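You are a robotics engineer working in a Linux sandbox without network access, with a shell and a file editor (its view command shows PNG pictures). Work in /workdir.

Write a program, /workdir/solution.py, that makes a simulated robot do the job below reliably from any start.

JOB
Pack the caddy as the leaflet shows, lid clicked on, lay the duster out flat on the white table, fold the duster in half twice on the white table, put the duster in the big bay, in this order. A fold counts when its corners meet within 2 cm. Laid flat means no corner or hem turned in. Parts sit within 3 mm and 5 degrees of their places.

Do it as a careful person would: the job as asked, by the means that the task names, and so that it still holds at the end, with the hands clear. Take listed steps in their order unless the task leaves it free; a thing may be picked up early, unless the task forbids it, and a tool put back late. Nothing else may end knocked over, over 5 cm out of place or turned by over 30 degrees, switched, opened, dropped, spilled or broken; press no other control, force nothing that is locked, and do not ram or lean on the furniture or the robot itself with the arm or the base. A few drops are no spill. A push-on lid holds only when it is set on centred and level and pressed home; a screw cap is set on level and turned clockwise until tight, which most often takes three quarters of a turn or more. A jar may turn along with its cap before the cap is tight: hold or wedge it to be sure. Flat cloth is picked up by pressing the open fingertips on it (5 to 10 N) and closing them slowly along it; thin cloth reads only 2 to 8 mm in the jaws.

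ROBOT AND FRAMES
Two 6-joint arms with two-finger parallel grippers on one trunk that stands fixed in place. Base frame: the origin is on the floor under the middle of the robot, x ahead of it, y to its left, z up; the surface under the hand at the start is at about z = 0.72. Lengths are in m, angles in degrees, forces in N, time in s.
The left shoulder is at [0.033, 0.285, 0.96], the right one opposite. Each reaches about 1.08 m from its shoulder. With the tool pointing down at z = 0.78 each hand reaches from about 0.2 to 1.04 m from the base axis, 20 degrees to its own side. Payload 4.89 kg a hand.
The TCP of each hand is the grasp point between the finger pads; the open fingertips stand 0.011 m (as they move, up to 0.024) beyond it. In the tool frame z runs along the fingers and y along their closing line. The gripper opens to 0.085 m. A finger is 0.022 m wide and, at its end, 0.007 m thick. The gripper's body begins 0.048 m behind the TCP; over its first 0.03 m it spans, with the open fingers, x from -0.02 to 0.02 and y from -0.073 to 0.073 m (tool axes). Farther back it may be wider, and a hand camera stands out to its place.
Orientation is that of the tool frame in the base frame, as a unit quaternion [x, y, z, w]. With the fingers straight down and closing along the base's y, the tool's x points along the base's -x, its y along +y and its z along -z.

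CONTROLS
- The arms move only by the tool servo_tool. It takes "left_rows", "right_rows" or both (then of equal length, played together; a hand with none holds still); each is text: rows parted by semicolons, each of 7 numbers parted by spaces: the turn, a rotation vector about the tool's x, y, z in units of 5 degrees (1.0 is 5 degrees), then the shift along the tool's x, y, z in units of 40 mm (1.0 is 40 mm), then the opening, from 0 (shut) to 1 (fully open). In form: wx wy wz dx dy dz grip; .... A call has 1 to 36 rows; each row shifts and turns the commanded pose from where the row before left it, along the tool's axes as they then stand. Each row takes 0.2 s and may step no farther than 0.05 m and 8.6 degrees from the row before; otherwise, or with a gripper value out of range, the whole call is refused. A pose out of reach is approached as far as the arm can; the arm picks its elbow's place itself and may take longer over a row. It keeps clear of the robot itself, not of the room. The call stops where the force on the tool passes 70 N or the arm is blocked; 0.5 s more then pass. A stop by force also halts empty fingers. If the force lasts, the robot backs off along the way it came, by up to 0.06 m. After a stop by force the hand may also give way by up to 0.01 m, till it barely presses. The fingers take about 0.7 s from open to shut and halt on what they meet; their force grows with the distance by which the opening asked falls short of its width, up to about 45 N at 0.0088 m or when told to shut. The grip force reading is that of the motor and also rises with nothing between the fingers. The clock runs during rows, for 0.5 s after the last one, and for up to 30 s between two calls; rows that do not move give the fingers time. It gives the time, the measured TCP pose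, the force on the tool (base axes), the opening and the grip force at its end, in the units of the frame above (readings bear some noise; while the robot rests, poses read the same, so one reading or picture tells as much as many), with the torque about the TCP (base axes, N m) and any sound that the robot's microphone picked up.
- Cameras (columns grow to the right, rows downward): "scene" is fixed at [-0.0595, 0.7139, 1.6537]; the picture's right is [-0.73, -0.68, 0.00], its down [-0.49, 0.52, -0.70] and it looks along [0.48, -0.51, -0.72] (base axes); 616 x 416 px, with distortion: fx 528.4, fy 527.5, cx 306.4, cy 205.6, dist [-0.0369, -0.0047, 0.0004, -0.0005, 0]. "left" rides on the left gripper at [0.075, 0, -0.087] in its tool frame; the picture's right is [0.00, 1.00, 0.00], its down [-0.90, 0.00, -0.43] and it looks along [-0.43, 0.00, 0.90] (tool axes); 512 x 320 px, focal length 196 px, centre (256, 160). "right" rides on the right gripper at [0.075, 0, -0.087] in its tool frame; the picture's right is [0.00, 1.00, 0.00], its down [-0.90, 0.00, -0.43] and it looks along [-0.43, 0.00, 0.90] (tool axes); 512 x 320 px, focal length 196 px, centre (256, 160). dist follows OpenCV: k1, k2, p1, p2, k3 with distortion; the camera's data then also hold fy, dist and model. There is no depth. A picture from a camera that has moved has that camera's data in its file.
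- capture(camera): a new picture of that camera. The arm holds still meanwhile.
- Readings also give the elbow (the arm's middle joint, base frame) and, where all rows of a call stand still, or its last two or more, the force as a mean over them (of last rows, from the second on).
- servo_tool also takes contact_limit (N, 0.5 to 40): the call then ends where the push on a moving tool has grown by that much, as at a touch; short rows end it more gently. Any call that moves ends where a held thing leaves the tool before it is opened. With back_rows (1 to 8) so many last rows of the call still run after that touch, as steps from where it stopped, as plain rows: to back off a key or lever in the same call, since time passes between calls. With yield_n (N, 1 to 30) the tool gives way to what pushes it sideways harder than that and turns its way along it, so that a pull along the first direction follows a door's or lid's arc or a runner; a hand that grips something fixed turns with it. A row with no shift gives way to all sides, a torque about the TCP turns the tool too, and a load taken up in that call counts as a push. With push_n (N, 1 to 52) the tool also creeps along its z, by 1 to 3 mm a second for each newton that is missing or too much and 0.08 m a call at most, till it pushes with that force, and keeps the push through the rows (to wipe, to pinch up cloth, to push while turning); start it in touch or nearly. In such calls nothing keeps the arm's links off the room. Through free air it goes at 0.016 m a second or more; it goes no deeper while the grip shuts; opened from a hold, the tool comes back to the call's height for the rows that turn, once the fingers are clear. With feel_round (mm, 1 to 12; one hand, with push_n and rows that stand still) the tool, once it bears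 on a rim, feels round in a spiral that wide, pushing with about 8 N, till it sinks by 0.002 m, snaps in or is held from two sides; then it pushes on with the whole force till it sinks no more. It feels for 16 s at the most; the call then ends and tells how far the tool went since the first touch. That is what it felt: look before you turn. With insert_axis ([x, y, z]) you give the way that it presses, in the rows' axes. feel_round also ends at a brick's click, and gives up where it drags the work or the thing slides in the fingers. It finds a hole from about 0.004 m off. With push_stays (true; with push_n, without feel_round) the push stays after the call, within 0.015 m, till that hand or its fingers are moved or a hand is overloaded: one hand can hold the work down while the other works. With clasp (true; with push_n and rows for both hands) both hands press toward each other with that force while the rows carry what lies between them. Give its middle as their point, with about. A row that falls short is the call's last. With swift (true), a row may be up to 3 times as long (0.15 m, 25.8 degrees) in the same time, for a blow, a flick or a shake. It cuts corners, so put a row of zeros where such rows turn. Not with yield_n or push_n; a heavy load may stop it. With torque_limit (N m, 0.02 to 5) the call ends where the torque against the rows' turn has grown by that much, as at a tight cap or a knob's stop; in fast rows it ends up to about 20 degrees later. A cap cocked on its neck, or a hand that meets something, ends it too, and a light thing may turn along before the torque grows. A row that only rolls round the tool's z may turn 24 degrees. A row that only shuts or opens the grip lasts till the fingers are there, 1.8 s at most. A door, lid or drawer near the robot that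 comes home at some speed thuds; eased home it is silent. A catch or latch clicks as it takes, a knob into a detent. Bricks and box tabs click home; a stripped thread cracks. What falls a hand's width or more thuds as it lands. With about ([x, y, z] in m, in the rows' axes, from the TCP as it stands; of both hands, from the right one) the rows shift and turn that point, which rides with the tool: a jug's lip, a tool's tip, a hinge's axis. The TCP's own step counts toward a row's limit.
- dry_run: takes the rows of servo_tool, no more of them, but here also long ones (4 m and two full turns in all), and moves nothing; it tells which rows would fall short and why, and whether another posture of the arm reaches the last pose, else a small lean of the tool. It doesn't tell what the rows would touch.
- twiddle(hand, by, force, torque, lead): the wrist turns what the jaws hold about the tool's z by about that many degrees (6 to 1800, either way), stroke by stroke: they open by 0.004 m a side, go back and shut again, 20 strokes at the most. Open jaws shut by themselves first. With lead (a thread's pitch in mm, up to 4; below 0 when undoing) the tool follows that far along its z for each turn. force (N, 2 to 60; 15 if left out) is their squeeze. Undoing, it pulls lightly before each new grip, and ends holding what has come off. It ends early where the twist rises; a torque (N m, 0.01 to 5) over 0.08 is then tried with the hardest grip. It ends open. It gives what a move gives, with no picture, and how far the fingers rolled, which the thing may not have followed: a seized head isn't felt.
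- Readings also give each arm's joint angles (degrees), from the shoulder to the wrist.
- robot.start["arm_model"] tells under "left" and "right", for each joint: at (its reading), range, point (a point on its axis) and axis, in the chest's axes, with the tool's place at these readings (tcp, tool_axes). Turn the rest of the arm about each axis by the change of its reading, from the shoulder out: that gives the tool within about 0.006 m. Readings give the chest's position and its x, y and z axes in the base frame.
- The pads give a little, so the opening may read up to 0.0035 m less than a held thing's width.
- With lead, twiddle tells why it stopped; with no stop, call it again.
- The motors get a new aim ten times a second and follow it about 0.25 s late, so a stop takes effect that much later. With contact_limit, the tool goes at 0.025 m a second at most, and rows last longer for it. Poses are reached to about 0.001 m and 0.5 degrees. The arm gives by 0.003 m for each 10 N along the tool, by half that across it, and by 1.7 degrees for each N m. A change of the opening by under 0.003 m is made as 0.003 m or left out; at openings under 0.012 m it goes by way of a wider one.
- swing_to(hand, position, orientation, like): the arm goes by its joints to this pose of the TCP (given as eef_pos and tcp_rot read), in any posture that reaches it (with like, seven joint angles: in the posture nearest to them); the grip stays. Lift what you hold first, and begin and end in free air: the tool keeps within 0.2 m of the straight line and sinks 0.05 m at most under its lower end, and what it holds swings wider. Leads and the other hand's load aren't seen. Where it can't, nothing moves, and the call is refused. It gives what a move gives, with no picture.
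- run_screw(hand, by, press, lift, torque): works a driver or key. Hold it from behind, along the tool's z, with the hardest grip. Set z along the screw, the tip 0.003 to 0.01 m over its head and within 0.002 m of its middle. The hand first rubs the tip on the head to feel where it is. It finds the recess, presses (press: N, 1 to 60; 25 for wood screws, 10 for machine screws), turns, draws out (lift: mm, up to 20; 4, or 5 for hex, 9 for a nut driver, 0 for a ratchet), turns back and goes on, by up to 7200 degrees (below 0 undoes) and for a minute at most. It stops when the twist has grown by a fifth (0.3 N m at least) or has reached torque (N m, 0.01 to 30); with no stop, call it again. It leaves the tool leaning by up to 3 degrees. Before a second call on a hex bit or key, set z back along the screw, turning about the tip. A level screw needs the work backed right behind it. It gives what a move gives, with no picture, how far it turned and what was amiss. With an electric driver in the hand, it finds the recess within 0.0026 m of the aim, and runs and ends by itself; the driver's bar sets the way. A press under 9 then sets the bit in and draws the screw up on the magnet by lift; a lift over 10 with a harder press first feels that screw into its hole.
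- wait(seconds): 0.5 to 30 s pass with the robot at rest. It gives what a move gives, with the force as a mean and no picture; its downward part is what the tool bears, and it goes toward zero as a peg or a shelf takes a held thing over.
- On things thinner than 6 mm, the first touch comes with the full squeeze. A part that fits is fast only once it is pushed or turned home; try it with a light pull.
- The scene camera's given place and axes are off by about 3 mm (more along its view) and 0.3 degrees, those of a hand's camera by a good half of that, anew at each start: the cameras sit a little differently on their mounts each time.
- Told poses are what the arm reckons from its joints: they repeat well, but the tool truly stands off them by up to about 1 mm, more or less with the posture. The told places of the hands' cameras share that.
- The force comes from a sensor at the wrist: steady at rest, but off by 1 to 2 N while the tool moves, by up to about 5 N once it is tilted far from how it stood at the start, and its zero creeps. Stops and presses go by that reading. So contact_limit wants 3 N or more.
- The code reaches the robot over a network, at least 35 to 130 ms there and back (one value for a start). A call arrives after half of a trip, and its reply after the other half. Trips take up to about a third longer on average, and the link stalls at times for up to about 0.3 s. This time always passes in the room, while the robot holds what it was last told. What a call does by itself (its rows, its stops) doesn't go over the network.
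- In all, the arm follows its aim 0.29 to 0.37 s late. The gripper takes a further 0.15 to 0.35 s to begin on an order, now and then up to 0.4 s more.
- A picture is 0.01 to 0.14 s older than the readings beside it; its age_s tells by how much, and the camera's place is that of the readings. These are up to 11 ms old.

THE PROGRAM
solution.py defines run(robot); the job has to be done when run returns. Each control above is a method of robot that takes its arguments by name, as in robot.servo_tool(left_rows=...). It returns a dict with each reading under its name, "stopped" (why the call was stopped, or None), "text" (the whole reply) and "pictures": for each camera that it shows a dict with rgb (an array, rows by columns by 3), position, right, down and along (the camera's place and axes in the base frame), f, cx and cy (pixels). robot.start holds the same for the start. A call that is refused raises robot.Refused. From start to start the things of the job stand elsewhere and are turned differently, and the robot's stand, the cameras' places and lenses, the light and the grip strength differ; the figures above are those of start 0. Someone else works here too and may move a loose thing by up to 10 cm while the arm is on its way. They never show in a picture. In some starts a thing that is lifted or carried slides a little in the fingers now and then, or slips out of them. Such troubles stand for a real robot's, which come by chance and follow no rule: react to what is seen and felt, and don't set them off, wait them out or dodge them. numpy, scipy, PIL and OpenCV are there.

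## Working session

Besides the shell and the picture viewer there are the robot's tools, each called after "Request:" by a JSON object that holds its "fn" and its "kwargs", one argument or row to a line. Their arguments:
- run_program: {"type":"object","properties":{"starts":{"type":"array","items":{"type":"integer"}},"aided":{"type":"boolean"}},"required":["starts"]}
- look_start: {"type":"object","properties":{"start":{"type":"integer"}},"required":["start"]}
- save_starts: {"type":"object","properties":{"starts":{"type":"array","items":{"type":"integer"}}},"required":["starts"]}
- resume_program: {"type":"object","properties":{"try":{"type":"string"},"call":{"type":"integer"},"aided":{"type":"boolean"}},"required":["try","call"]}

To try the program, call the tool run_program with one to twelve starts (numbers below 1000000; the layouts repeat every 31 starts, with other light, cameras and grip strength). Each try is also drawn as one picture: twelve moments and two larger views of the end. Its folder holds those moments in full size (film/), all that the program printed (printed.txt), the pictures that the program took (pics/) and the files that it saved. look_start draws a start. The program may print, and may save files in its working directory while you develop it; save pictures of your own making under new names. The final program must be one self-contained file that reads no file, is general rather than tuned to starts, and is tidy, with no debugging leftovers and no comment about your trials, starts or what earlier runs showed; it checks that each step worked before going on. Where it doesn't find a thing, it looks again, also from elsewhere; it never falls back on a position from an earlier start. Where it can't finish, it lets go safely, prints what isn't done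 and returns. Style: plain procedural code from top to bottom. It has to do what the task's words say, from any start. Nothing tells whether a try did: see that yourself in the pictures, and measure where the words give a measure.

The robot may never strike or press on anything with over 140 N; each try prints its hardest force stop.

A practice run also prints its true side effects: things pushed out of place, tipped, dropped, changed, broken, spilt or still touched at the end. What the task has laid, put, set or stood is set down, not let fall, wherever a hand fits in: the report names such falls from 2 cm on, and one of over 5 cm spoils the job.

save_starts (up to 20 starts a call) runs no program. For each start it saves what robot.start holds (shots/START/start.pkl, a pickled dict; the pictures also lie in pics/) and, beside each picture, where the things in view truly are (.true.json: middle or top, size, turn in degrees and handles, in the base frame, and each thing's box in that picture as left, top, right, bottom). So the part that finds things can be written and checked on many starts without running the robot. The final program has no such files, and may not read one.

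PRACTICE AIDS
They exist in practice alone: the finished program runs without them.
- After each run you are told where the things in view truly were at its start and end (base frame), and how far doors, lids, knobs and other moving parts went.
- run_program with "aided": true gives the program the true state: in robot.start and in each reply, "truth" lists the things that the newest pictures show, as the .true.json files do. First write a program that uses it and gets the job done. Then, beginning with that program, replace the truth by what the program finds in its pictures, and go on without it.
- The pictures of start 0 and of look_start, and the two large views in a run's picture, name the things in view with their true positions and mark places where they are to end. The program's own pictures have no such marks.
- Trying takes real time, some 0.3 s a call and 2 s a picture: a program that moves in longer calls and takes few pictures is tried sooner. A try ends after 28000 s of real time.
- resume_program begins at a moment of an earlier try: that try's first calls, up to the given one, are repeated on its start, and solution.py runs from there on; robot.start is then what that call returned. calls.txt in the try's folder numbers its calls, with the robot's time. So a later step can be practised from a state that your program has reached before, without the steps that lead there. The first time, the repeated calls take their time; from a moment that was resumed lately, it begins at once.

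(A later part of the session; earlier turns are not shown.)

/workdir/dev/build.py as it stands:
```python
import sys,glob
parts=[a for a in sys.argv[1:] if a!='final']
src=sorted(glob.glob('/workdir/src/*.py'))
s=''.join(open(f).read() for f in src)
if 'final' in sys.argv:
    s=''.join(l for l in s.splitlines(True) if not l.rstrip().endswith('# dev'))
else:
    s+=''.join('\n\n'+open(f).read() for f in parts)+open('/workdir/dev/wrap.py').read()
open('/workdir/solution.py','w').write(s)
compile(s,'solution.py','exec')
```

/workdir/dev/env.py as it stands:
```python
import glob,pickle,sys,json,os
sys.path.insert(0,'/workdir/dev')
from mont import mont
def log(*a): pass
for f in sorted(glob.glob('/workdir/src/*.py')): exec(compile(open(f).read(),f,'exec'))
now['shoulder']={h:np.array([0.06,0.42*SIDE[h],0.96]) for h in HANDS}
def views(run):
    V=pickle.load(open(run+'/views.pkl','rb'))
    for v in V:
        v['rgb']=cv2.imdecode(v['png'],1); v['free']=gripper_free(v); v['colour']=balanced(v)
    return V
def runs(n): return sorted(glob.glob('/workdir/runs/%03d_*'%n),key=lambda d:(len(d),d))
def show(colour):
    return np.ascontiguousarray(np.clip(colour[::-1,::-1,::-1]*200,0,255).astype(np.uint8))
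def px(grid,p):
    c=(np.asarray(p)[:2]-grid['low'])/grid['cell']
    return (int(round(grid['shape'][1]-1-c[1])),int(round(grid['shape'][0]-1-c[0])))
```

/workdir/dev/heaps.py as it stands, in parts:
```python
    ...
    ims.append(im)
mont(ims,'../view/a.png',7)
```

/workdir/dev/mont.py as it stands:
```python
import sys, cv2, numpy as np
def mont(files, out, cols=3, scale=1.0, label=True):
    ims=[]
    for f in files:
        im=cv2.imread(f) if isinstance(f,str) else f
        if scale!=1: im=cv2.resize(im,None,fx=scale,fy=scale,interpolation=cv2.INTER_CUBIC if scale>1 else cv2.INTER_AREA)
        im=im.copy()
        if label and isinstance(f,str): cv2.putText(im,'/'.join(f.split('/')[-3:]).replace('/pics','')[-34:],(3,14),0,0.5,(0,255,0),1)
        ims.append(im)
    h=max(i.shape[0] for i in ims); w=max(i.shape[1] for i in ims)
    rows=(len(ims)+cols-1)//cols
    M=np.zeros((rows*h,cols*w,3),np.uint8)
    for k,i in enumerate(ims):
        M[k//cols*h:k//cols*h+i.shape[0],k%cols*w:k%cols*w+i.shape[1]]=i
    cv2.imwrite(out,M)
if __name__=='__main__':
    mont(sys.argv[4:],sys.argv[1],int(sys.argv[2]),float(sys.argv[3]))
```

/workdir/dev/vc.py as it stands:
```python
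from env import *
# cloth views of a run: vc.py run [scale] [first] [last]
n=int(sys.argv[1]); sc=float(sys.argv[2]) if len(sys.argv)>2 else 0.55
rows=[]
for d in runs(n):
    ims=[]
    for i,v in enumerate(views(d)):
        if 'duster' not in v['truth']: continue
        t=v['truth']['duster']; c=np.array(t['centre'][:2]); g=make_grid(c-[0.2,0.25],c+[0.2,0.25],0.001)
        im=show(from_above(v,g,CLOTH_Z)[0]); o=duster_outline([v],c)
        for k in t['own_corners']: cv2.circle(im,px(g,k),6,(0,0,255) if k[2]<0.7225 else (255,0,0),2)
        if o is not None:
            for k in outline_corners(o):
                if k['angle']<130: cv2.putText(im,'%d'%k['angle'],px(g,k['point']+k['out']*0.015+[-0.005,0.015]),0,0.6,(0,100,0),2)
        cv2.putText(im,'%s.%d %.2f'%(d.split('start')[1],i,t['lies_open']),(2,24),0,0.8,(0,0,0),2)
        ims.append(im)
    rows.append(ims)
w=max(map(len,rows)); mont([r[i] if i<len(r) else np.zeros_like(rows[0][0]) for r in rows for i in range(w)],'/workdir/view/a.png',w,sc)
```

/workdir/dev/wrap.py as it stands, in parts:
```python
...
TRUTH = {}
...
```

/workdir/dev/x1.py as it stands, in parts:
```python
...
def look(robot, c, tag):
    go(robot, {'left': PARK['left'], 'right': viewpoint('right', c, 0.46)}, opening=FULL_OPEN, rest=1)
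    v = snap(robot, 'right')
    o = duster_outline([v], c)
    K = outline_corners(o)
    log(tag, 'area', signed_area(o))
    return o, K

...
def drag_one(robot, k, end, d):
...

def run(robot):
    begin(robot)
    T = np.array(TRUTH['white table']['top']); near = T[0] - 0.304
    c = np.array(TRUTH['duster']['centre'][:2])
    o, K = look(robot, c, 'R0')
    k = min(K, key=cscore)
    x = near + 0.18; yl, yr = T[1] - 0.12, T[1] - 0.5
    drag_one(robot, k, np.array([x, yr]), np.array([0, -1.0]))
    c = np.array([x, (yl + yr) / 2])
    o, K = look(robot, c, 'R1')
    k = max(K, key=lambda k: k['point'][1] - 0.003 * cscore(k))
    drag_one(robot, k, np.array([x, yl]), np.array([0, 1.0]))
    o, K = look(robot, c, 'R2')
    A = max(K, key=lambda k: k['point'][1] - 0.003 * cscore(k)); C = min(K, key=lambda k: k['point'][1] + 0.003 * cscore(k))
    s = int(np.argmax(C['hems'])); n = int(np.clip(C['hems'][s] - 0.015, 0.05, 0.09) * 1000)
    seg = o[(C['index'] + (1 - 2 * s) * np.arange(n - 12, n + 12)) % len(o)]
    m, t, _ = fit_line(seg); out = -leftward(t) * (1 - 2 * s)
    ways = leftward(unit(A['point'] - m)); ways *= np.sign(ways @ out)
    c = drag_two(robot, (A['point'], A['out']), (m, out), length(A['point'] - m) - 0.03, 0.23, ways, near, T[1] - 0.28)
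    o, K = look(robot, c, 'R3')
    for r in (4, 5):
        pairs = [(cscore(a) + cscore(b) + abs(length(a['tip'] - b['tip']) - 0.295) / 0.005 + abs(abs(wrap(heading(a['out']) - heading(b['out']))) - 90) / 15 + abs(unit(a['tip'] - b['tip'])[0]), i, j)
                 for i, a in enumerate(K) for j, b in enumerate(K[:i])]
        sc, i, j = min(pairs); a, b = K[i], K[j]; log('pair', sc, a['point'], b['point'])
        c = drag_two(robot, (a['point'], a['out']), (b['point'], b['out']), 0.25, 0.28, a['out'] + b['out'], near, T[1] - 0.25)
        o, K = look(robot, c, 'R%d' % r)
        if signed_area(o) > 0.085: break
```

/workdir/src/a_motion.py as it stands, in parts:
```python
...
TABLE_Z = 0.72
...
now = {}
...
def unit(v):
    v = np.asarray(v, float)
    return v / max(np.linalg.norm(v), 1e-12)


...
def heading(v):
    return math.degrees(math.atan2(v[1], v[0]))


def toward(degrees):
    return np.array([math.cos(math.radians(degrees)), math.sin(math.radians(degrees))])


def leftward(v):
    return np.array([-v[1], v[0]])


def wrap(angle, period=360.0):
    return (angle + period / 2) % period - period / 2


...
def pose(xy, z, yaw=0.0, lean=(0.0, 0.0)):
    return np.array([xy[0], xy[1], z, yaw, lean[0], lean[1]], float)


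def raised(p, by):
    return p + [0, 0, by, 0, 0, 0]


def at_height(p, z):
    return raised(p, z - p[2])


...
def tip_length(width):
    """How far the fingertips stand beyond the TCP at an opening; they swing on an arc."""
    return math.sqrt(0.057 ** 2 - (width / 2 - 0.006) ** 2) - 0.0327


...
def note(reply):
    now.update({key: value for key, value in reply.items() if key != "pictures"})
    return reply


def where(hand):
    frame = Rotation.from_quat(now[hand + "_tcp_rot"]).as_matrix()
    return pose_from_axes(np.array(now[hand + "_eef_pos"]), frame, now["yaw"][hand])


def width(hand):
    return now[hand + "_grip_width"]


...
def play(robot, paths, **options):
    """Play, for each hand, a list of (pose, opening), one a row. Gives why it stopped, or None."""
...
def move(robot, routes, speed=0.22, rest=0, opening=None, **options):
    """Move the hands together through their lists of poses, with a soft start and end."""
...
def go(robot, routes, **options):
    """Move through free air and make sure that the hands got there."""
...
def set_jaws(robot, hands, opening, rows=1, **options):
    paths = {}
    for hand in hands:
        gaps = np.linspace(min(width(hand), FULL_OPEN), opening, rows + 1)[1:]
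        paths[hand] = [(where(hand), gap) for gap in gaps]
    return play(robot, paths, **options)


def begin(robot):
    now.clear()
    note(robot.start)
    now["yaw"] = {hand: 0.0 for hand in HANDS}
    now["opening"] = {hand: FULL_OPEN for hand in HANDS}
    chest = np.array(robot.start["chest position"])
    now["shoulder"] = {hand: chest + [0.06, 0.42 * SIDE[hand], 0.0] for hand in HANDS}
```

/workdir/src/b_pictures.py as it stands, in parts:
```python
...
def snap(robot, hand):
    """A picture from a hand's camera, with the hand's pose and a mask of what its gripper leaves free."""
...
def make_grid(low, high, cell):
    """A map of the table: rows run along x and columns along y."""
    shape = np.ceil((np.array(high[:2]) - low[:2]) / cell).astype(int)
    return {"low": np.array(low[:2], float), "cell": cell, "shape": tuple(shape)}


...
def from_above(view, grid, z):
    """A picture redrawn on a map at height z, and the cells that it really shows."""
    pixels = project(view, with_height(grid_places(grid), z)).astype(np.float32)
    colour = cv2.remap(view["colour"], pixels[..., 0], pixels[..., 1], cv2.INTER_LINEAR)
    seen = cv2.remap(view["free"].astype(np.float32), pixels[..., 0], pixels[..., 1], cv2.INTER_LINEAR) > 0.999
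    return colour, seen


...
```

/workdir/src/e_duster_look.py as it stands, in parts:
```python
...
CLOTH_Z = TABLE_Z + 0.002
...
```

View /workdir/view/a.png

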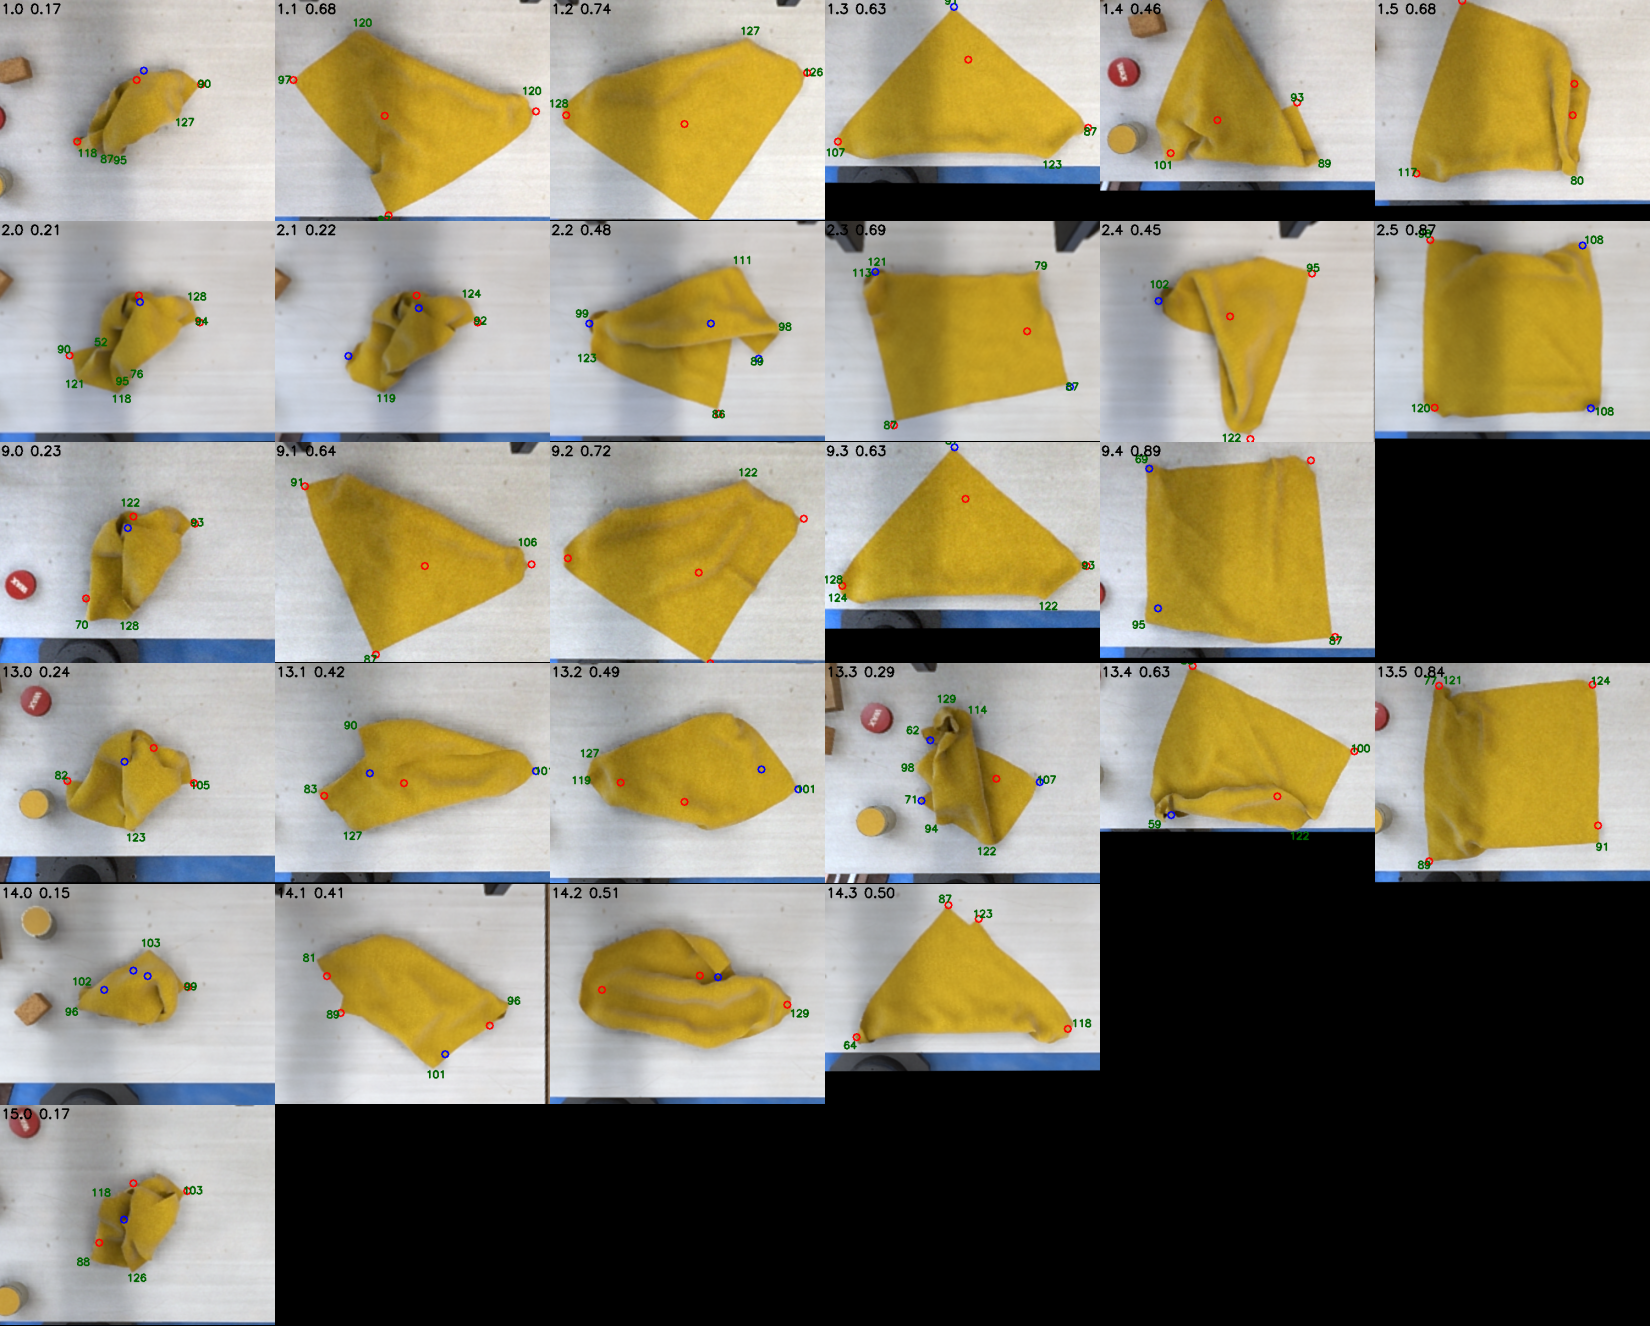

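```bash
cd /workdir; for s in 1 2 13 15; do echo == $s; grep -E "pinch|stopped" runs/007_start$s/log.txt | grep -E "push_n|stopped| [LR][0-9] ?\[" | sed -E 's/<drag_(one|two)//; s/; the commanded.*//' | cut -c1-220; done | head -52
cd dev; python3 - <<'E'
from env import *
ims=[]
for s,i,k in [(1,1,None),(9,1,None),(9,2,None),(2,5,None)]:
    v=views('../runs/007_start%d'%s)[i]; K=np.array(v['truth']['duster']['own_corners'])
    for c in [K[np.argmin(K[:,1])],K[np.argmax(K[:,1])]]:
        g=make_grid(c[:2]-0.06,c[:2]+0.06,0.0005); im=show(from_above(v,g,CLOTH_Z)[0]); cv2.circle(im,px(g,c),4,(0,0,255),1); cv2.putText(im,'%.3f'%c[2],(2,14),0,0.5,(0,0,0),1); ims.append(im)
mont(ims,'../view/a.png',8,0.8)
E
```

```text
== 1
#4 9.3 pinch {'push_n': 6}  R10[0.6142 -0.3255 0.7459|5.8 -0.1 0.2] F[-0.4, 0.4, 6.8] w0.0021
#5 10.4 pinch   R2[0.6138 -0.3256 0.7732|5.8 -0.1 0.2] F[-0.4, 0.2, -0.4] w0.0021
#12 30.0 pinch {'push_n': 6}  R10[0.6026 -0.1061 0.7459|-5.5 -0.0 -0.2] F[0.2, 0.2, 6.6] w0.0016
#13 31.0 pinch   R2[0.6017 -0.1063 0.7730|-5.5 -0.4 -0.3] F[-0.1, -0.2, -0.2] w0.0016
#20 53.2 pinch {'push_n': 6}  L10[0.5551 -0.1259 0.7454|-21.6 0.3 -0.4] F[0.6, -1.9, 5.9] w0.0103 R10[0.5855 -0.5136 0.7460|-36.1 0.1 0.1] F[1.0, 1.6, 5.1] w0.0021
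#21 54.2 pinch   L2[0.5548 -0.1251 0.7719|-21.6 0.3 -0.2] F[0.0, -0.7, -0.2] w0.0103 R2[0.5855 -0.5143 0.7735|-36.1 -0.1 0.1] F[-0.3, 0.7, -0.4] w0.0021
#29 73.3 pinch   L8[0.6256 -0.2920 0.7484|-86.6 -0.2 -0.0] F[0.1, -0.4, 0.4] w0.0405 R8[0.4286 -0.5163 0.7479|-19.8 -0.2 -0.2] F[-0.3, 0.0, 0.4] w0.0400
#30 83.0 pinch {'push_n': 6}  L10[0.6264 -0.2923 0.7452|-86.8 0.2 -0.1] F[-0.2, 0.1, 5.0] w0.0016 R10[0.4296 -0.5161 0.7460|-20.0 0.1 0.1] F[0.4, -0.7, 0.8] w0.0000
#31 84.0 pinch   L2[0.6265 -0.2925 0.7715|-86.8 0.1 -0.1] F[0.2, 0.1, 0.1] w0.0016 R2[0.4302 -0.5156 0.7746|-20.0 0.1 -0.0] F[-0.2, 0.4, -0.8] w0.0000
#40 110.9 pinch {'push_n': 6}  L10[0.4107 -0.0486 0.7453|52.0 0.1 0.2] F[0.3, -0.7, 3.5] w0.0016 R10[0.4022 -0.3016 0.7476|-22.8 0.3 -0.2] F[1.3, 0.4, 1.1] w0.0016
#41 112.0 pinch   L2[0.4102 -0.0486 0.7730|52.0 0.0 0.3] F[-0.2, 0.4, -0.6] w0.0016 R2[0.4018 -0.3016 0.7755|-22.8 0.2 -0.0] F[-0.1, -0.2, -0.3] w0.0016
== 2
#4 17.6 pinch {'push_n': 6}  R10[0.5006 -0.1340 0.7466|150.5 0.4 0.1] F[1.4, 0.1, 6.3] w0.0000
#5 18.7 pinch   R2[0.5003 -0.1340 0.7739|150.5 0.3 0.1] F[0.3, 1.3, -1.0] w0.0000
#12 41.8 pinch {'push_n': 6}  R10[0.4867 -0.1313 0.7459|5.7 0.4 -0.2] F[1.5, 1.2, 6.3] w0.0019
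#13 42.9 pinch   R2[0.4858 -0.1310 0.7734|5.6 -0.2 -0.0] F[0.3, 0.5, -1.6] w0.0019
#20 72.0 pinch {'push_n': 6}  L10[0.5196 -0.1346 0.7447|27.2 0.5 -0.2] F[0.2, -1.8, 4.7] w0.0019 R10[0.6250 -0.3918 0.7456|28.6 0.5 0.0] F[-1.2, 1.0, 5.5] w0.0019
#21 73.1 pinch   L2[0.5192 -0.1340 0.7715|27.2 0.3 0.2] F[-0.6, -0.9, -0.5] w0.0016 R2[0.6247 -0.3923 0.7724|28.6 0.3 -0.1] F[0.4, 1.8, -1.1] w0.0019
#29 100.0 pinch {'push_n': 6}  L10[0.4351 -0.1794 0.7450|56.9 -0.1 -0.1] F[-1.6, 0.2, 6.5] w0.0000 R10[0.4954 -0.4678 0.7457|-30.3 0.2 0.2] F[1.5, 0.7, 0.2] w0.0016
#30 101.2 pinch   L2[0.4350 -0.1788 0.7722|56.9 -0.2 0.1] F[-0.8, 0.4, -0.4] w0.0000 R2[0.4955 -0.4680 0.7736|-30.3 0.2 0.2] F[0.4, 0.3, -0.9] w0.0016
#38 130.0 pinch {'push_n': 6}  L10[0.4312 -0.3846 0.7449|-35.9 0.4 0.1] F[0.8, 0.8, 5.6] w0.0019 R10[0.6891 -0.4696 0.7453|30.9 -0.1 0.3] F[-1.5, 0.7, 5.9] w0.0019
#39 131.1 pinch   L2[0.4313 -0.3834 0.7715|-35.7 0.1 0.1] F[0.2, 0.1, -0.2] w0.0019 R2[0.6887 -0.4696 0.7732|30.9 -0.2 0.3] F[-0.1, 0.1, -0.7] w0.0019
== 13
#4 11.9 pinch {'push_n': 6}  R10[0.4327 -0.1156 0.7461|131.6 0.4 -0.0] F[1.3, 0.2, 8.9] w0.0016
#5 13.0 pinch   R2[0.4317 -0.1160 0.7738|131.6 0.2 0.1] F[0.4, 0.1, -0.4] w0.0016
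#12 34.7 pinch {'push_n': 6}  R10[0.4518 -0.1965 0.7465|-14.3 0.2 -0.3] F[0.0, -0.6, 6.2] w0.0020
#13 35.8 pinch   R2[0.4517 -0.1967 0.7743|-14.3 0.1 -0.2] F[0.5, -0.1, -1.1] w0.0020
#20 59.9 pinch {'push_n': 6}  L10[0.4927 -0.1796 0.7458|13.6 0.0 -0.1] F[0.0, -0.4, 6.5] w0.0020 R10[0.5364 -0.4830 0.7454|38.8 0.1 0.0] F[0.7, -0.6, 2.1] w0.0000
#21 61.0 pinch   L2[0.4918 -0.1787 0.7726|13.4 -0.1 0.1] F[0.4, 0.4, -0.5] w0.0020 R2[0.5361 -0.4831 0.7738|38.8 0.1 0.0] F[0.3, -0.2, -0.5] w0.0000
#29 84.3 pinch {'push_n': 6}  L10[0.5951 -0.1774 0.7454|-77.0 -0.1 -0.3] F[-0.8, -0.2, 6.9] w0.0024 R10[0.3779 -0.2470 0.7464|-101.4 0.3 -0.0] F[2.0, -0.2, 1.8] w0.0016
#30 85.4 pinch   L2[0.5945 -0.1764 0.7723|-76.9 -0.2 -0.0] F[-0.1, 0.8, -0.1] w0.0024 R2[0.3775 -0.2475 0.7736|-101.4 0.2 -0.0] F[0.4, -0.8, -0.3] w0.0016
#38 112.0 pinch {'push_n': 6}  L10[0.5861 -0.2481 0.7450|-68.5 0.2 0.1] F[-0.1, 0.6, 5.0] w0.0016 R10[0.4449 -0.5153 0.7451|16.2 0.2 -0.1] F[-3.6, 2.3, 25.5] w0.0016
#39 113.1 pinch   L2[0.5856 -0.2476 0.7717|-68.5 0.3 0.2] F[0.0, 0.2, -0.4] w0.0016 R2[0.4444 -0.5148 0.7740|16.2 0.2 -0.1] F[0.0, -0.6, -0.5] w0.0016
== 15
#4 17.5 pinch {'push_n': 6}  R10[0.5289 -0.1464 0.7460|-152.8 0.4 -0.0] F[0.0, -0.5, 5.9] w0.0012
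#5 18.6 pinch   R2[0.5284 -0.1465 0.7738|-152.8 -0.2 0.2] F[-0.2, -0.2, 0.6] w0.0012
#6 22.1 drag_one   R24[0.5629 -0.0937 1.0605|-70.3 0.3 -0.0] F[-0.6, 0.0, 0.5] w0.0000 stopped in row 15 (right hand): the held thing left the tool
    raise Trouble("the arm did not get where it was sent" + (" (%s)" % stopped if stopped else ""))
<run_path>.Trouble: the arm did not get where it was sent (stopped in row 15 (right hand): the held thing left the tool
```

View /workdir/view/a.png

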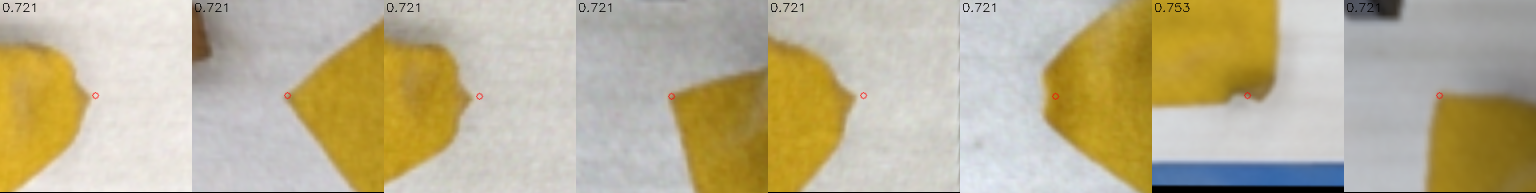

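```bash
cd /workdir
python3 - <<'E'
s=open('dev/x1.py').read()
s=s[:s.index('def run(robot):')]+'''
def run(robot):
    begin(robot)
    seed = int(robot.start['pictures']['scene']['rgb'].astype(int).sum()); rng = np.random.default_rng(seed)
    T = np.array(TRUTH['white table']['top']); near = T[0] - 0.304
    c = np.array(TRUTH['duster']['centre'][:2])
    o, K = look(robot, c, 'R0')
    k = min(K, key=cscore)
    x = near + 0.24; yl, yr = T[1] - 0.12, T[1] - 0.52
    drag_one(robot, k, np.array([x, yr]), np.array([0, -1.0]))
    c = np.array([x, (yl + yr) / 2])
    o, K = look(robot, c, 'R1')
    own = np.array(TRUTH['duster']['own_corners'])
    K = [k for k in K if np.linalg.norm(own[:, :2] - k['tip'], axis=1).min() < 0.008 and k['angle'] < 105]
    K = sorted(K, key=cscore)[:2]
    h = 'right'
    PV = [(0.005, 0.04, 0), (-0.01, 0.03, 0), (0.005, 0.04, 4), (-0.008, 0.04, 0)]
    po, lo = rng.permutation(4), rng.permutation(4)
    for n in range(4):
        k = K[n % len(K)]; i = int(np.argmin(np.linalg.norm(own[:, :2] - k['tip'], axis=1))); out = k['out']
        tip = np.array(TRUTH['duster']['own_corners'][i][:2])
        beyond, gap, tilt = PV[po[n]]; L = lo[n]
        yaw = wrap(heading(out) - 90, 180)
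        p = pose(tip + out * (beyond - gap / 2 + 0.022 * math.radians(tilt)), TABLE_Z + tip_length(gap) + 0.005, yaw, -tilt * out)
        go(robot, {h: [at_height(p, 0.82), p]}, opening=gap)
        t0 = now['clock']
        play(robot, {h: [(p, gap)] * 4 + [(p, gap * (1 - j / 3)) for j in range(1, 4)]}, push_n=6)
        t1 = now['clock']; q = where(h); snap(robot, h); rel = np.array(TRUTH['duster']['own_corners'][i]) - q[:3]
        move(robot, {h: [raised(q, 0.07) - np.r_[out * 0.02, 0, 0, 0, 0]]}); snap(robot, h)
        w = width(h)
        q[:2] += out * 0.01
        if L == 0:
            move(robot, {h: [at_height(q, TABLE_Z + 0.028)]}); set_jaws(robot, [h], gap + 0.005, 2)
        elif L == 1:
            move(robot, {h: [at_height(q, TABLE_Z + 0.028)]}); q = where(h)
            play(robot, {h: [(q, 0)] * 3 + [(q, (gap + 0.005) * j / 3) for j in range(1, 4)]}, push_n=3)
        elif L == 2:
            move(robot, {h: [at_height(q, TABLE_Z + 0.04)]}); set_jaws(robot, [h], gap + 0.005, 2)
        else:
            move(robot, {h: [at_height(q, TABLE_Z + 0.028)]}); q = where(h)
            play(robot, {h: [(q, 0)] * 3 + [(q + np.r_[out * (gap + 0.015) / 2 * j / 4, 0, 0, 0, 0], (gap + 0.015) * j / 4) for j in range(1, 5)]}, push_n=3)
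        move(robot, {h: [raised(where(h), 0.025)]}, rest=1); snap(robot, h)
        e = np.array(TRUTH['duster']['own_corners'][i]) - np.r_[q[:2], 0]
        log('TEST', n, 'P', PV[po[n]], 'L', L, 't %.1f w %.4f' % (t1 - t0, w), 'held %.3f %.3f' % (rel[:2] @ out, rel[2]), 'after %.3f %.3f z %.3f' % (e[:2] @ out, e[:2] @ leftward(out), e[2]))
        go(robot, {h: at_height(where(h), 0.82)})
'''
open('dev/x2.py','w').write(s)
E
python3 dev/build.py dev/x2.py
```

```text
(no output)
```

Request:
{"fn": "run_program", "kwargs": {
  "starts": [1,32,63,9,40],
  "aided": true
}}

```text
start 1: the program ran to its end; ended at 81 s after 50 calls; force stops 0; side effects: none; picture: runs/008_start1/film.png
truly, at the start (base frame, m): little wax tin middle [0.442, 0.018, 0.736], turned 42.0 degrees; cork block middle [0.64, -0.016, 0.735], turned 15.0 degrees; dark filler stick middle [0.754, 0.097, 0.755], turned -88.0 degrees; wax brush middle [0.704, 0.095, 0.767], turned -88.0 degrees; red wax lid middle [0.556, 0.032, 0.725], turned -164.0 degrees; duster middle [0.57, -0.231, 0.751], its own corners [[0.625, -0.23, 0.721], [0.617, -0.347, 0.721], [0.642, -0.243, 0.735], [0.513, -0.122, 0.721]], 17% lying open; white table top [0.667, -0.01, 0.72], turned -90.0 degrees; big bay top [0.594, 0.26, 0.725], turned -90.0 degrees; caddy leaflet middle [0.848, 0.356, 0.853], turned -86.0 degrees; polishing caddy middle [0.558, 0.26, 0.734], turned -90.0 degrees; brush holder middle [0.729, 0.096, 0.73], turned -88.0 degrees
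truly, at the end (base frame, m): little wax tin middle [0.442, 0.018, 0.736], turned 42.0 degrees; cork block middle [0.64, -0.016, 0.735], turned 15.0 degrees; dark filler stick middle [0.754, 0.097, 0.755], turned -88.0 degrees; wax brush middle [0.704, 0.095, 0.767], turned -88.0 degrees; red wax lid middle [0.556, 0.032, 0.725], turned -164.0 degrees; duster middle [0.604, -0.301, 0.727], its own corners [[0.702, -0.295, 0.721], [0.568, -0.525, 0.721], [0.415, -0.252, 0.721], [0.694, -0.103, 0.721]], 70% lying open; white table top [0.667, -0.01, 0.72], turned -90.0 degrees; big bay top [0.594, 0.26, 0.725], turned -90.0 degrees; brush holder middle [0.729, 0.096, 0.73], turned -88.0 degrees; polishing caddy middle [0.558, 0.26, 0.734], turned -90.0 degrees

start 32: the program ran to its end; ended at 70 s after 50 calls; force stops 0; side effects: none; picture: runs/008_start32/film.png
truly, at the start (base frame, m): little wax tin middle [0.442, 0.018, 0.736], turned 42.0 degrees; cork block middle [0.64, -0.016, 0.735], turned 15.0 degrees; dark filler stick middle [0.754, 0.097, 0.755], turned -88.0 degrees; wax brush middle [0.704, 0.095, 0.767], turned -88.0 degrees; red wax lid middle [0.556, 0.032, 0.725], turned -164.0 degrees; duster middle [0.57, -0.231, 0.751], its own corners [[0.625, -0.23, 0.721], [0.617, -0.347, 0.721], [0.642, -0.243, 0.735], [0.513, -0.122, 0.721]], 17% lying open; white table top [0.667, -0.01, 0.72], turned -90.0 degrees; big bay top [0.594, 0.26, 0.725], turned -90.0 degrees; caddy leaflet middle [0.848, 0.356, 0.853], turned -86.0 degrees; polishing caddy middle [0.558, 0.26, 0.734], turned -90.0 degrees; brush holder middle [0.729, 0.096, 0.73], turned -88.0 degrees
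truly, at the end (base frame, m): little wax tin middle [0.442, 0.018, 0.736], turned 42.0 degrees; cork block middle [0.64, -0.016, 0.735], turned 15.0 degrees; dark filler stick middle [0.754, 0.097, 0.755], turned -88.0 degrees; wax brush middle [0.704, 0.095, 0.767], turned -88.0 degrees; red wax lid middle [0.556, 0.032, 0.725], turned -164.0 degrees; duster middle [0.603, -0.294, 0.732], its own corners [[0.649, -0.327, 0.721], [0.617, -0.506, 0.721], [0.556, -0.269, 0.773], [0.577, -0.133, 0.721]], 42% lying open; white table top [0.667, -0.01, 0.72], turned -90.0 degrees; big bay top [0.594, 0.26, 0.725], turned -90.0 degrees; brush holder middle [0.729, 0.096, 0.73], turned -88.0 degrees; polishing caddy middle [0.558, 0.26, 0.734], turned -90.0 degrees

start 63: the program ran to its end; ended at 94 s after 50 calls; force stops 0; side effects: none; picture: runs/008_start63/film.png
truly, at the start (base frame, m): little wax tin middle [0.442, 0.018, 0.736], turned 42.0 degrees; cork block middle [0.64, -0.016, 0.735], turned 15.0 degrees; dark filler stick middle [0.754, 0.097, 0.755], turned -88.0 degrees; wax brush middle [0.704, 0.095, 0.767], turned -88.0 degrees; red wax lid middle [0.556, 0.032, 0.725], turned -164.0 degrees; duster middle [0.57, -0.231, 0.751], its own corners [[0.625, -0.23, 0.721], [0.617, -0.347, 0.721], [0.642, -0.243, 0.735], [0.513, -0.122, 0.721]], 17% lying open; white table top [0.667, -0.01, 0.72], turned -90.0 degrees; big bay top [0.594, 0.26, 0.725], turned -90.0 degrees; polishing caddy middle [0.558, 0.26, 0.734], turned -90.0 degrees; caddy leaflet middle [0.848, 0.356, 0.853], turned -86.0 degrees; brush holder middle [0.729, 0.096, 0.73], turned -88.0 degrees
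truly, at the end (base frame, m): little wax tin middle [0.442, 0.018, 0.736], turned 42.0 degrees; cork block middle [0.64, -0.016, 0.735], turned 15.0 degrees; dark filler stick middle [0.754, 0.097, 0.755], turned -88.0 degrees; wax brush middle [0.704, 0.095, 0.767], turned -88.0 degrees; red wax lid middle [0.556, 0.032, 0.725], turned -164.0 degrees; duster middle [0.609, -0.299, 0.729], its own corners [[0.665, -0.301, 0.721], [0.631, -0.52, 0.721], [0.45, -0.31, 0.721], [0.637, -0.115, 0.721]], 61% lying open; white table top [0.667, -0.01, 0.72], turned -90.0 degrees; big bay top [0.594, 0.26, 0.725], turned -90.0 degrees; brush holder middle [0.729, 0.096, 0.73], turned -88.0 degrees; polishing caddy middle [0.558, 0.26, 0.734], turned -90.0 degrees

start 9: the program ran to its end; ended at 75 s after 50 calls; force stops 0; side effects: none; picture: runs/008_start9/film.png
truly, at the start (base frame, m): little wax tin middle [0.486, 0.102, 0.736], turned -165.0 degrees; cork block middle [0.57, 0.108, 0.735], turned -82.0 degrees; dark filler stick middle [0.724, 0.11, 0.755], turned -72.0 degrees; wax brush middle [0.676, 0.094, 0.767], turned -72.0 degrees; red wax lid middle [0.455, -0.005, 0.725], turned 49.0 degrees; duster middle [0.515, -0.21, 0.745], its own corners [[0.58, -0.203, 0.721], [0.567, -0.315, 0.721], [0.559, -0.193, 0.783], [0.431, -0.117, 0.721]], 23% lying open; white table top [0.667, -0.01, 0.72], turned -90.0 degrees; big bay top [0.594, 0.26, 0.725], turned -90.0 degrees; polishing caddy middle [0.558, 0.26, 0.734], turned -90.0 degrees; brush holder middle [0.7, 0.102, 0.73], turned -72.0 degrees; caddy leaflet middle [0.873, 0.328, 0.853], turned -89.0 degrees
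truly, at the end (base frame, m): little wax tin middle [0.486, 0.102, 0.736], turned -165.0 degrees; cork block middle [0.57, 0.108, 0.735], turned -82.0 degrees; dark filler stick middle [0.724, 0.11, 0.755], turned -72.0 degrees; wax brush middle [0.676, 0.094, 0.767], turned -72.0 degrees; red wax lid middle [0.455, -0.005, 0.725], turned 49.0 degrees; duster middle [0.591, -0.328, 0.732], its own corners [[0.644, -0.352, 0.721], [0.56, -0.53, 0.721], [0.469, -0.233, 0.721], [0.599, -0.161, 0.755]], 49% lying open; white table top [0.667, -0.01, 0.72], turned -90.0 degrees; big bay top [0.594, 0.26, 0.725], turned -90.0 degrees; polishing caddy middle [0.558, 0.26, 0.734], turned -90.0 degrees; brush holder middle [0.7, 0.102, 0.73], turned -72.0 degrees

start 40: the program ran to its end; ended at 81 s after 50 calls; force stops 0; side effects: none; picture: runs/008_start40/film.png
truly, at the start (base frame, m): little wax tin middle [0.486, 0.102, 0.736], turned -165.0 degrees; cork block middle [0.57, 0.108, 0.735], turned -82.0 degrees; dark filler stick middle [0.724, 0.11, 0.755], turned -72.0 degrees; wax brush middle [0.676, 0.094, 0.767], turned -72.0 degrees; red wax lid middle [0.455, -0.005, 0.725], turned 49.0 degrees; duster middle [0.515, -0.21, 0.745], its own corners [[0.58, -0.203, 0.721], [0.567, -0.315, 0.721], [0.559, -0.193, 0.783], [0.431, -0.117, 0.721]], 23% lying open; white table top [0.667, -0.01, 0.72], turned -90.0 degrees; big bay top [0.594, 0.26, 0.725], turned -90.0 degrees; polishing caddy middle [0.558, 0.26, 0.734], turned -90.0 degrees; caddy leaflet middle [0.873, 0.328, 0.853], turned -89.0 degrees; brush holder middle [0.7, 0.102, 0.73], turned -72.0 degrees
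truly, at the end (base frame, m): little wax tin middle [0.486, 0.102, 0.736], turned -165.0 degrees; cork block middle [0.57, 0.108, 0.735], turned -82.0 degrees; dark filler stick middle [0.724, 0.11, 0.755], turned -72.0 degrees; wax brush middle [0.676, 0.094, 0.767], turned -72.0 degrees; red wax lid middle [0.455, -0.005, 0.725], turned 49.0 degrees; duster middle [0.608, -0.305, 0.725], its own corners [[0.625, -0.25, 0.721], [0.592, -0.529, 0.721], [0.406, -0.267, 0.721], [0.676, -0.106, 0.721]], 74% lying open; white table top [0.667, -0.01, 0.72], turned -90.0 degrees; big bay top [0.594, 0.26, 0.725], turned -90.0 degrees; brush holder middle [0.7, 0.102, 0.73], turned -72.0 degrees; polishing caddy middle [0.558, 0.26, 0.734], turned -90.0 degrees
```

```bash
cd /workdir/dev; python3 - <<'E'
from env import *
ims=[]
for d in runs(8):
    L=[l for l in open(d+'/log.txt') if l.startswith('TEST')]
    print(d[-8:]); print(''.join(L),end='')
    V=views(d)[2:]
    for i,v in enumerate(V):
        im=v['rgb'][125:235,186:326,::-1].copy() if i%3<2 else v['rgb'][100:210,186:326,::-1].copy()
        if i%3==0: cv2.putText(im,L[i//3].split('P')[1].split(' t')[0].replace('0.0','').replace(' ',''),(0,10),0,0.4,(255,0,0),1)
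        ims.append(im)
    while len(ims)%12: ims.append(np.zeros_like(ims[0]))
mont(ims,'../view/a.png',12,1.1)
E
```

```text
8_start1
TEST 0 P (0.005, 0.04, 0) L 2 t 3.5 w 0.0016 held 0.001 -0.025 after 0.015 0.008 z 0.721
TEST 1 P (-0.01, 0.03, 0) L 1 t 7.6 w 0.0021 held 0.010 -0.026 after 0.030 -0.007 z 0.721
TEST 2 P (0.005, 0.04, 4) L 3 t 7.6 w 0.0021 held -0.001 -0.023 after 0.020 0.003 z 0.721
TEST 3 P (-0.008, 0.04, 0) L 0 t 3.5 w 0.0021 held 0.012 -0.026 after 0.028 -0.003 z 0.721
8_start9
TEST 0 P (0.005, 0.04, 0) L 0 t 3.3 w 0.0000 held 0.001 -0.025 after 0.014 0.000 z 0.721
TEST 1 P (-0.01, 0.03, 0) L 3 t 7.7 w 0.0012 held 0.013 -0.025 after 0.038 -0.001 z 0.721
TEST 2 P (-0.008, 0.04, 0) L 1 t 3.9 w 0.0012 held 0.011 -0.025 after 0.033 0.001 z 0.721
TEST 3 P (0.005, 0.04, 4) L 2 t 3.5 w 0.0000 held -0.002 -0.025 after -0.004 -0.000 z 0.721
_start32
TEST 0 P (0.005, 0.04, 4) L 1 t 3.1 w 0.0015 held -0.001 -0.024 after 0.004 -0.001 z 0.721
TEST 1 P (0.005, 0.04, 0) L 2 t 3.3 w 0.0015 held 0.000 -0.024 after 0.015 -0.001 z 0.721
TEST 2 P (-0.008, 0.04, 0) L 3 t 3.6 w 0.0020 held 0.018 -0.024 after 0.020 0.003 z 0.721
TEST 3 P (-0.01, 0.03, 0) L 0 t 3.2 w 0.0015 held 0.010 -0.025 after 0.019 -0.001 z 0.721
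_start40
TEST 0 P (-0.008, 0.04, 0) L 3 t 4.3 w 0.0000 held 0.018 -0.025 after 0.044 0.001 z 0.721
TEST 1 P (0.005, 0.04, 4) L 2 t 7.6 w 0.0019 held -0.002 -0.024 after 0.010 -0.002 z 0.721
TEST 2 P (-0.01, 0.03, 0) L 0 t 3.9 w 0.0000 held 0.020 -0.025 after 0.010 -0.000 z 0.721
TEST 3 P (0.005, 0.04, 0) L 1 t 3.4 w 0.0017 held 0.000 -0.024 after 0.009 0.002 z 0.721
_start63
TEST 0 P (-0.008, 0.04, 0) L 2 t 4.3 w 0.0008 held 0.014 -0.025 after 0.030 0.006 z 0.721
TEST 1 P (-0.01, 0.03, 0) L 3 t 12.1 w 0.0020 held 0.008 -0.025 after 0.022 -0.005 z 0.721
TEST 2 P (0.005, 0.04, 4) L 0 t 7.6 w 0.0016 held -0.002 -0.025 after 0.005 -0.017 z 0.721
TEST 3 P (0.005, 0.04, 0) L 1 t 3.4 w 0.0020 held -0.000 -0.025 after 0.004 -0.000 z 0.721
```

View /workdir/view/a.png

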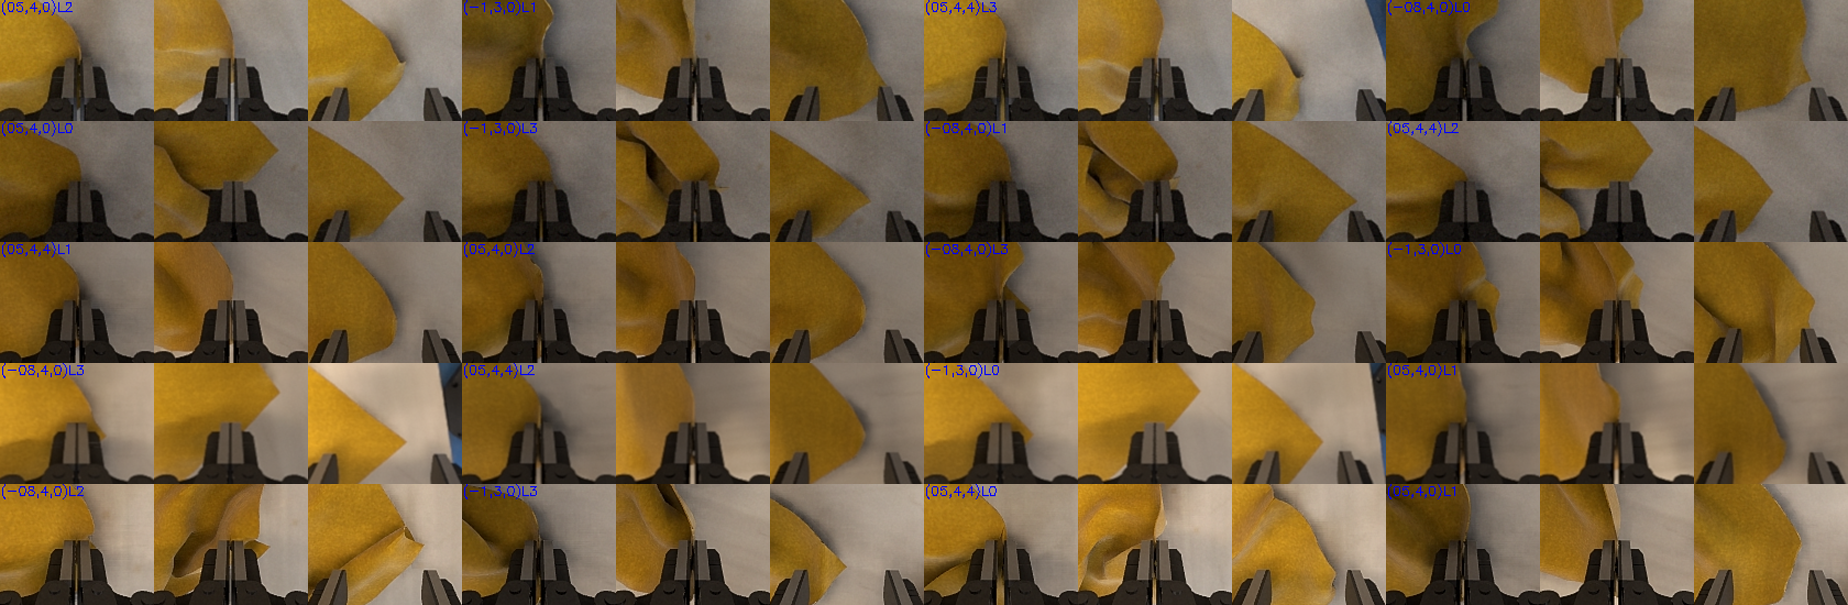

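```bash
cd /workdir
python3 - <<'E'
s=open('dev/x1.py').read()
s=s[:s.index('def run(robot):')]+'''
def run(robot):
    begin(robot)
    h = 'right'
    now['opening'][h] = width(h)
    snap(robot, h)
    own = np.array(TRUTH['duster']['own_corners'])
    for i, (beyond, gap, shut) in zip((3, 2), [(0.003, 0.06, 0.0), (0.003, 0.06, 0.003)]):
        own = np.array(TRUTH['duster']['own_corners']); tip = own[i, :2]
        out = unit(tip - own[1, :2]) if i == 3 else unit(unit(tip - own[1, :2]) + unit(tip - own[3, :2]))
        yaw = wrap(heading(out) - 90, 180)
        p = pose(tip + out * (beyond - gap / 2), TABLE_Z + tip_length(gap) + 0.005, yaw)
        go(robot, {h: [at_height(p, 0.82), p]}, opening=gap)
        play(robot, {h: [(p, gap)] * 4 + [(p, gap + (shut - gap) * j / 3) for j in range(1, 4)]}, push_n=7)
        log('gf', now['right_gripper_force'])
        q = where(h); snap(robot, h)
        move(robot, {h: [raised(q, 0.07) - np.r_[out * 0.02, 0, 0, 0, 0]]}); snap(robot, h)
        q[:2] += out * 0.01
        move(robot, {h: [at_height(q, TABLE_Z + 0.04)]}); set_jaws(robot, [h], 0.085, 2)
        s = pose(q[:2] + toward(yaw) * 0.0, TABLE_Z + 0.03, yaw, 30 * toward(yaw))
        move(robot, {h: [raised(where(h), 0.03), s]}, rest=1); snap(robot, h)
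        note(robot.wait(seconds=5)); snap(robot, h)
        note(robot.wait(seconds=25)); snap(robot, h)
        go(robot, {h: pose(q[:2], 0.82, yaw)})
'''
open('dev/x3.py','w').write(s)
E
python3 dev/build.py dev/x3.py
```

```text
(no output)
```

Request:
{"fn": "resume_program", "kwargs": {
  "try": "runs/008_start40",
  "call": 50,
  "aided": true
}}

```text
start 40: the program ran to its end; ended at 178 s after 29 calls; force stops 0; side effects: none; picture: runs/009_start40/film.png
truly, at the start (base frame, m): little wax tin middle [0.486, 0.102, 0.736], turned -165.0 degrees; cork block middle [0.57, 0.108, 0.735], turned -82.0 degrees; dark filler stick middle [0.724, 0.11, 0.755], turned -72.0 degrees; wax brush middle [0.676, 0.094, 0.767], turned -72.0 degrees; red wax lid middle [0.455, -0.005, 0.725], turned 49.0 degrees; duster middle [0.515, -0.21, 0.745], its own corners [[0.58, -0.203, 0.721], [0.567, -0.315, 0.721], [0.559, -0.193, 0.783], [0.431, -0.117, 0.721]], 23% lying open; white table top [0.667, -0.01, 0.72], turned -90.0 degrees; big bay top [0.594, 0.26, 0.725], turned -90.0 degrees; polishing caddy middle [0.558, 0.26, 0.734], turned -90.0 degrees; caddy leaflet middle [0.873, 0.328, 0.853], turned -89.0 degrees; brush holder middle [0.7, 0.102, 0.73], turned -72.0 degrees
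truly, at the end (base frame, m): little wax tin middle [0.486, 0.102, 0.736], turned -165.0 degrees; cork block middle [0.57, 0.108, 0.735], turned -82.0 degrees; dark filler stick middle [0.724, 0.11, 0.755], turned -72.0 degrees; wax brush middle [0.676, 0.094, 0.767], turned -72.0 degrees; red wax lid middle [0.455, -0.005, 0.725], turned 49.0 degrees; duster middle [0.595, -0.277, 0.725], its own corners [[0.627, -0.225, 0.721], [0.573, -0.496, 0.721], [0.388, -0.236, 0.721], [0.662, -0.088, 0.723]], 75% lying open; white table top [0.667, -0.01, 0.72], turned -90.0 degrees; big bay top [0.594, 0.26, 0.725], turned -90.0 degrees; polishing caddy middle [0.558, 0.26, 0.734], turned -90.0 degrees; brush holder middle [0.7, 0.102, 0.73], turned -72.0 degrees
```

```bash
cd /workdir/dev; d=$(ls -d ../runs/009*); echo $d; grep -E "capture|gf|push_n" $d/log.txt | cut -c1-170; python3 - <<'E'
from env import *
V=views(runs(9)[0])[1:]
mont([v['rgb'][100:240,166:346,::-1].copy() for v in V],'../view/a.png',5,1.8)
E
```

```text
../runs/009_start40
#1 capture 0 right  [[0.625, -0.25, 0.721], [0.592, -0.529, 0.721], [0.406, -0.267, 0.721], [0.676, -0.106, 0.721]] 0.74 0.752
#3 90.4 _run_code {'push_n': 7}  R7[0.6713 -0.1325 0.7451|-11.6 0.2 -0.3] F[0.6, -2.3, 7.1] w0.0031
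gf 6.6
#4 capture 1 right  [[0.63, -0.227, 0.721], [0.603, -0.506, 0.721], [0.413, -0.248, 0.721], [0.671, -0.132, 0.722]] 0.7 0.751
#6 capture 2 right  [[0.63, -0.228, 0.721], [0.603, -0.506, 0.721], [0.414, -0.246, 0.721], [0.666, -0.152, 0.789]] 0.67 0.807
#10 capture 3 right  [[0.63, -0.225, 0.721], [0.603, -0.504, 0.721], [0.415, -0.243, 0.721], [0.684, -0.094, 0.722]] 0.73 0.751
#12 capture 4 right  [[0.63, -0.225, 0.721], [0.603, -0.504, 0.721], [0.415, -0.243, 0.721], [0.684, -0.094, 0.722]] 0.73 0.751
#14 capture 5 right  [[0.63, -0.225, 0.721], [0.603, -0.504, 0.721], [0.415, -0.243, 0.721], [0.684, -0.094, 0.722]] 0.73 0.751
#17 138.2 _run_code {'push_n': 7}  R7[0.4416 -0.2489 0.7452|77.2 0.4 0.0] F[-1.0, -0.5, 11.4] w0.0017
gf 15.1
#18 capture 6 right  [[0.627, -0.226, 0.721], [0.574, -0.496, 0.721], [0.441, -0.25, 0.745], [0.662, -0.088, 0.723]] 0.71 0.749
#20 capture 7 right  [[0.627, -0.226, 0.721], [0.574, -0.496, 0.721], [0.46, -0.254, 0.813], [0.661, -0.088, 0.723]] 0.68 0.816
#24 capture 8 right  [[0.627, -0.225, 0.721], [0.573, -0.496, 0.721], [0.388, -0.236, 0.721], [0.662, -0.088, 0.723]] 0.75 0.749
#26 capture 9 right  [[0.627, -0.225, 0.721], [0.573, -0.496, 0.721], [0.388, -0.236, 0.721], [0.662, -0.088, 0.723]] 0.75 0.749
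#28 capture 10 right  [[0.627, -0.225, 0.721], [0.573, -0.496, 0.721], [0.388, -0.236, 0.721], [0.662, -0.088, 0.723]] 0.75 0.749
```

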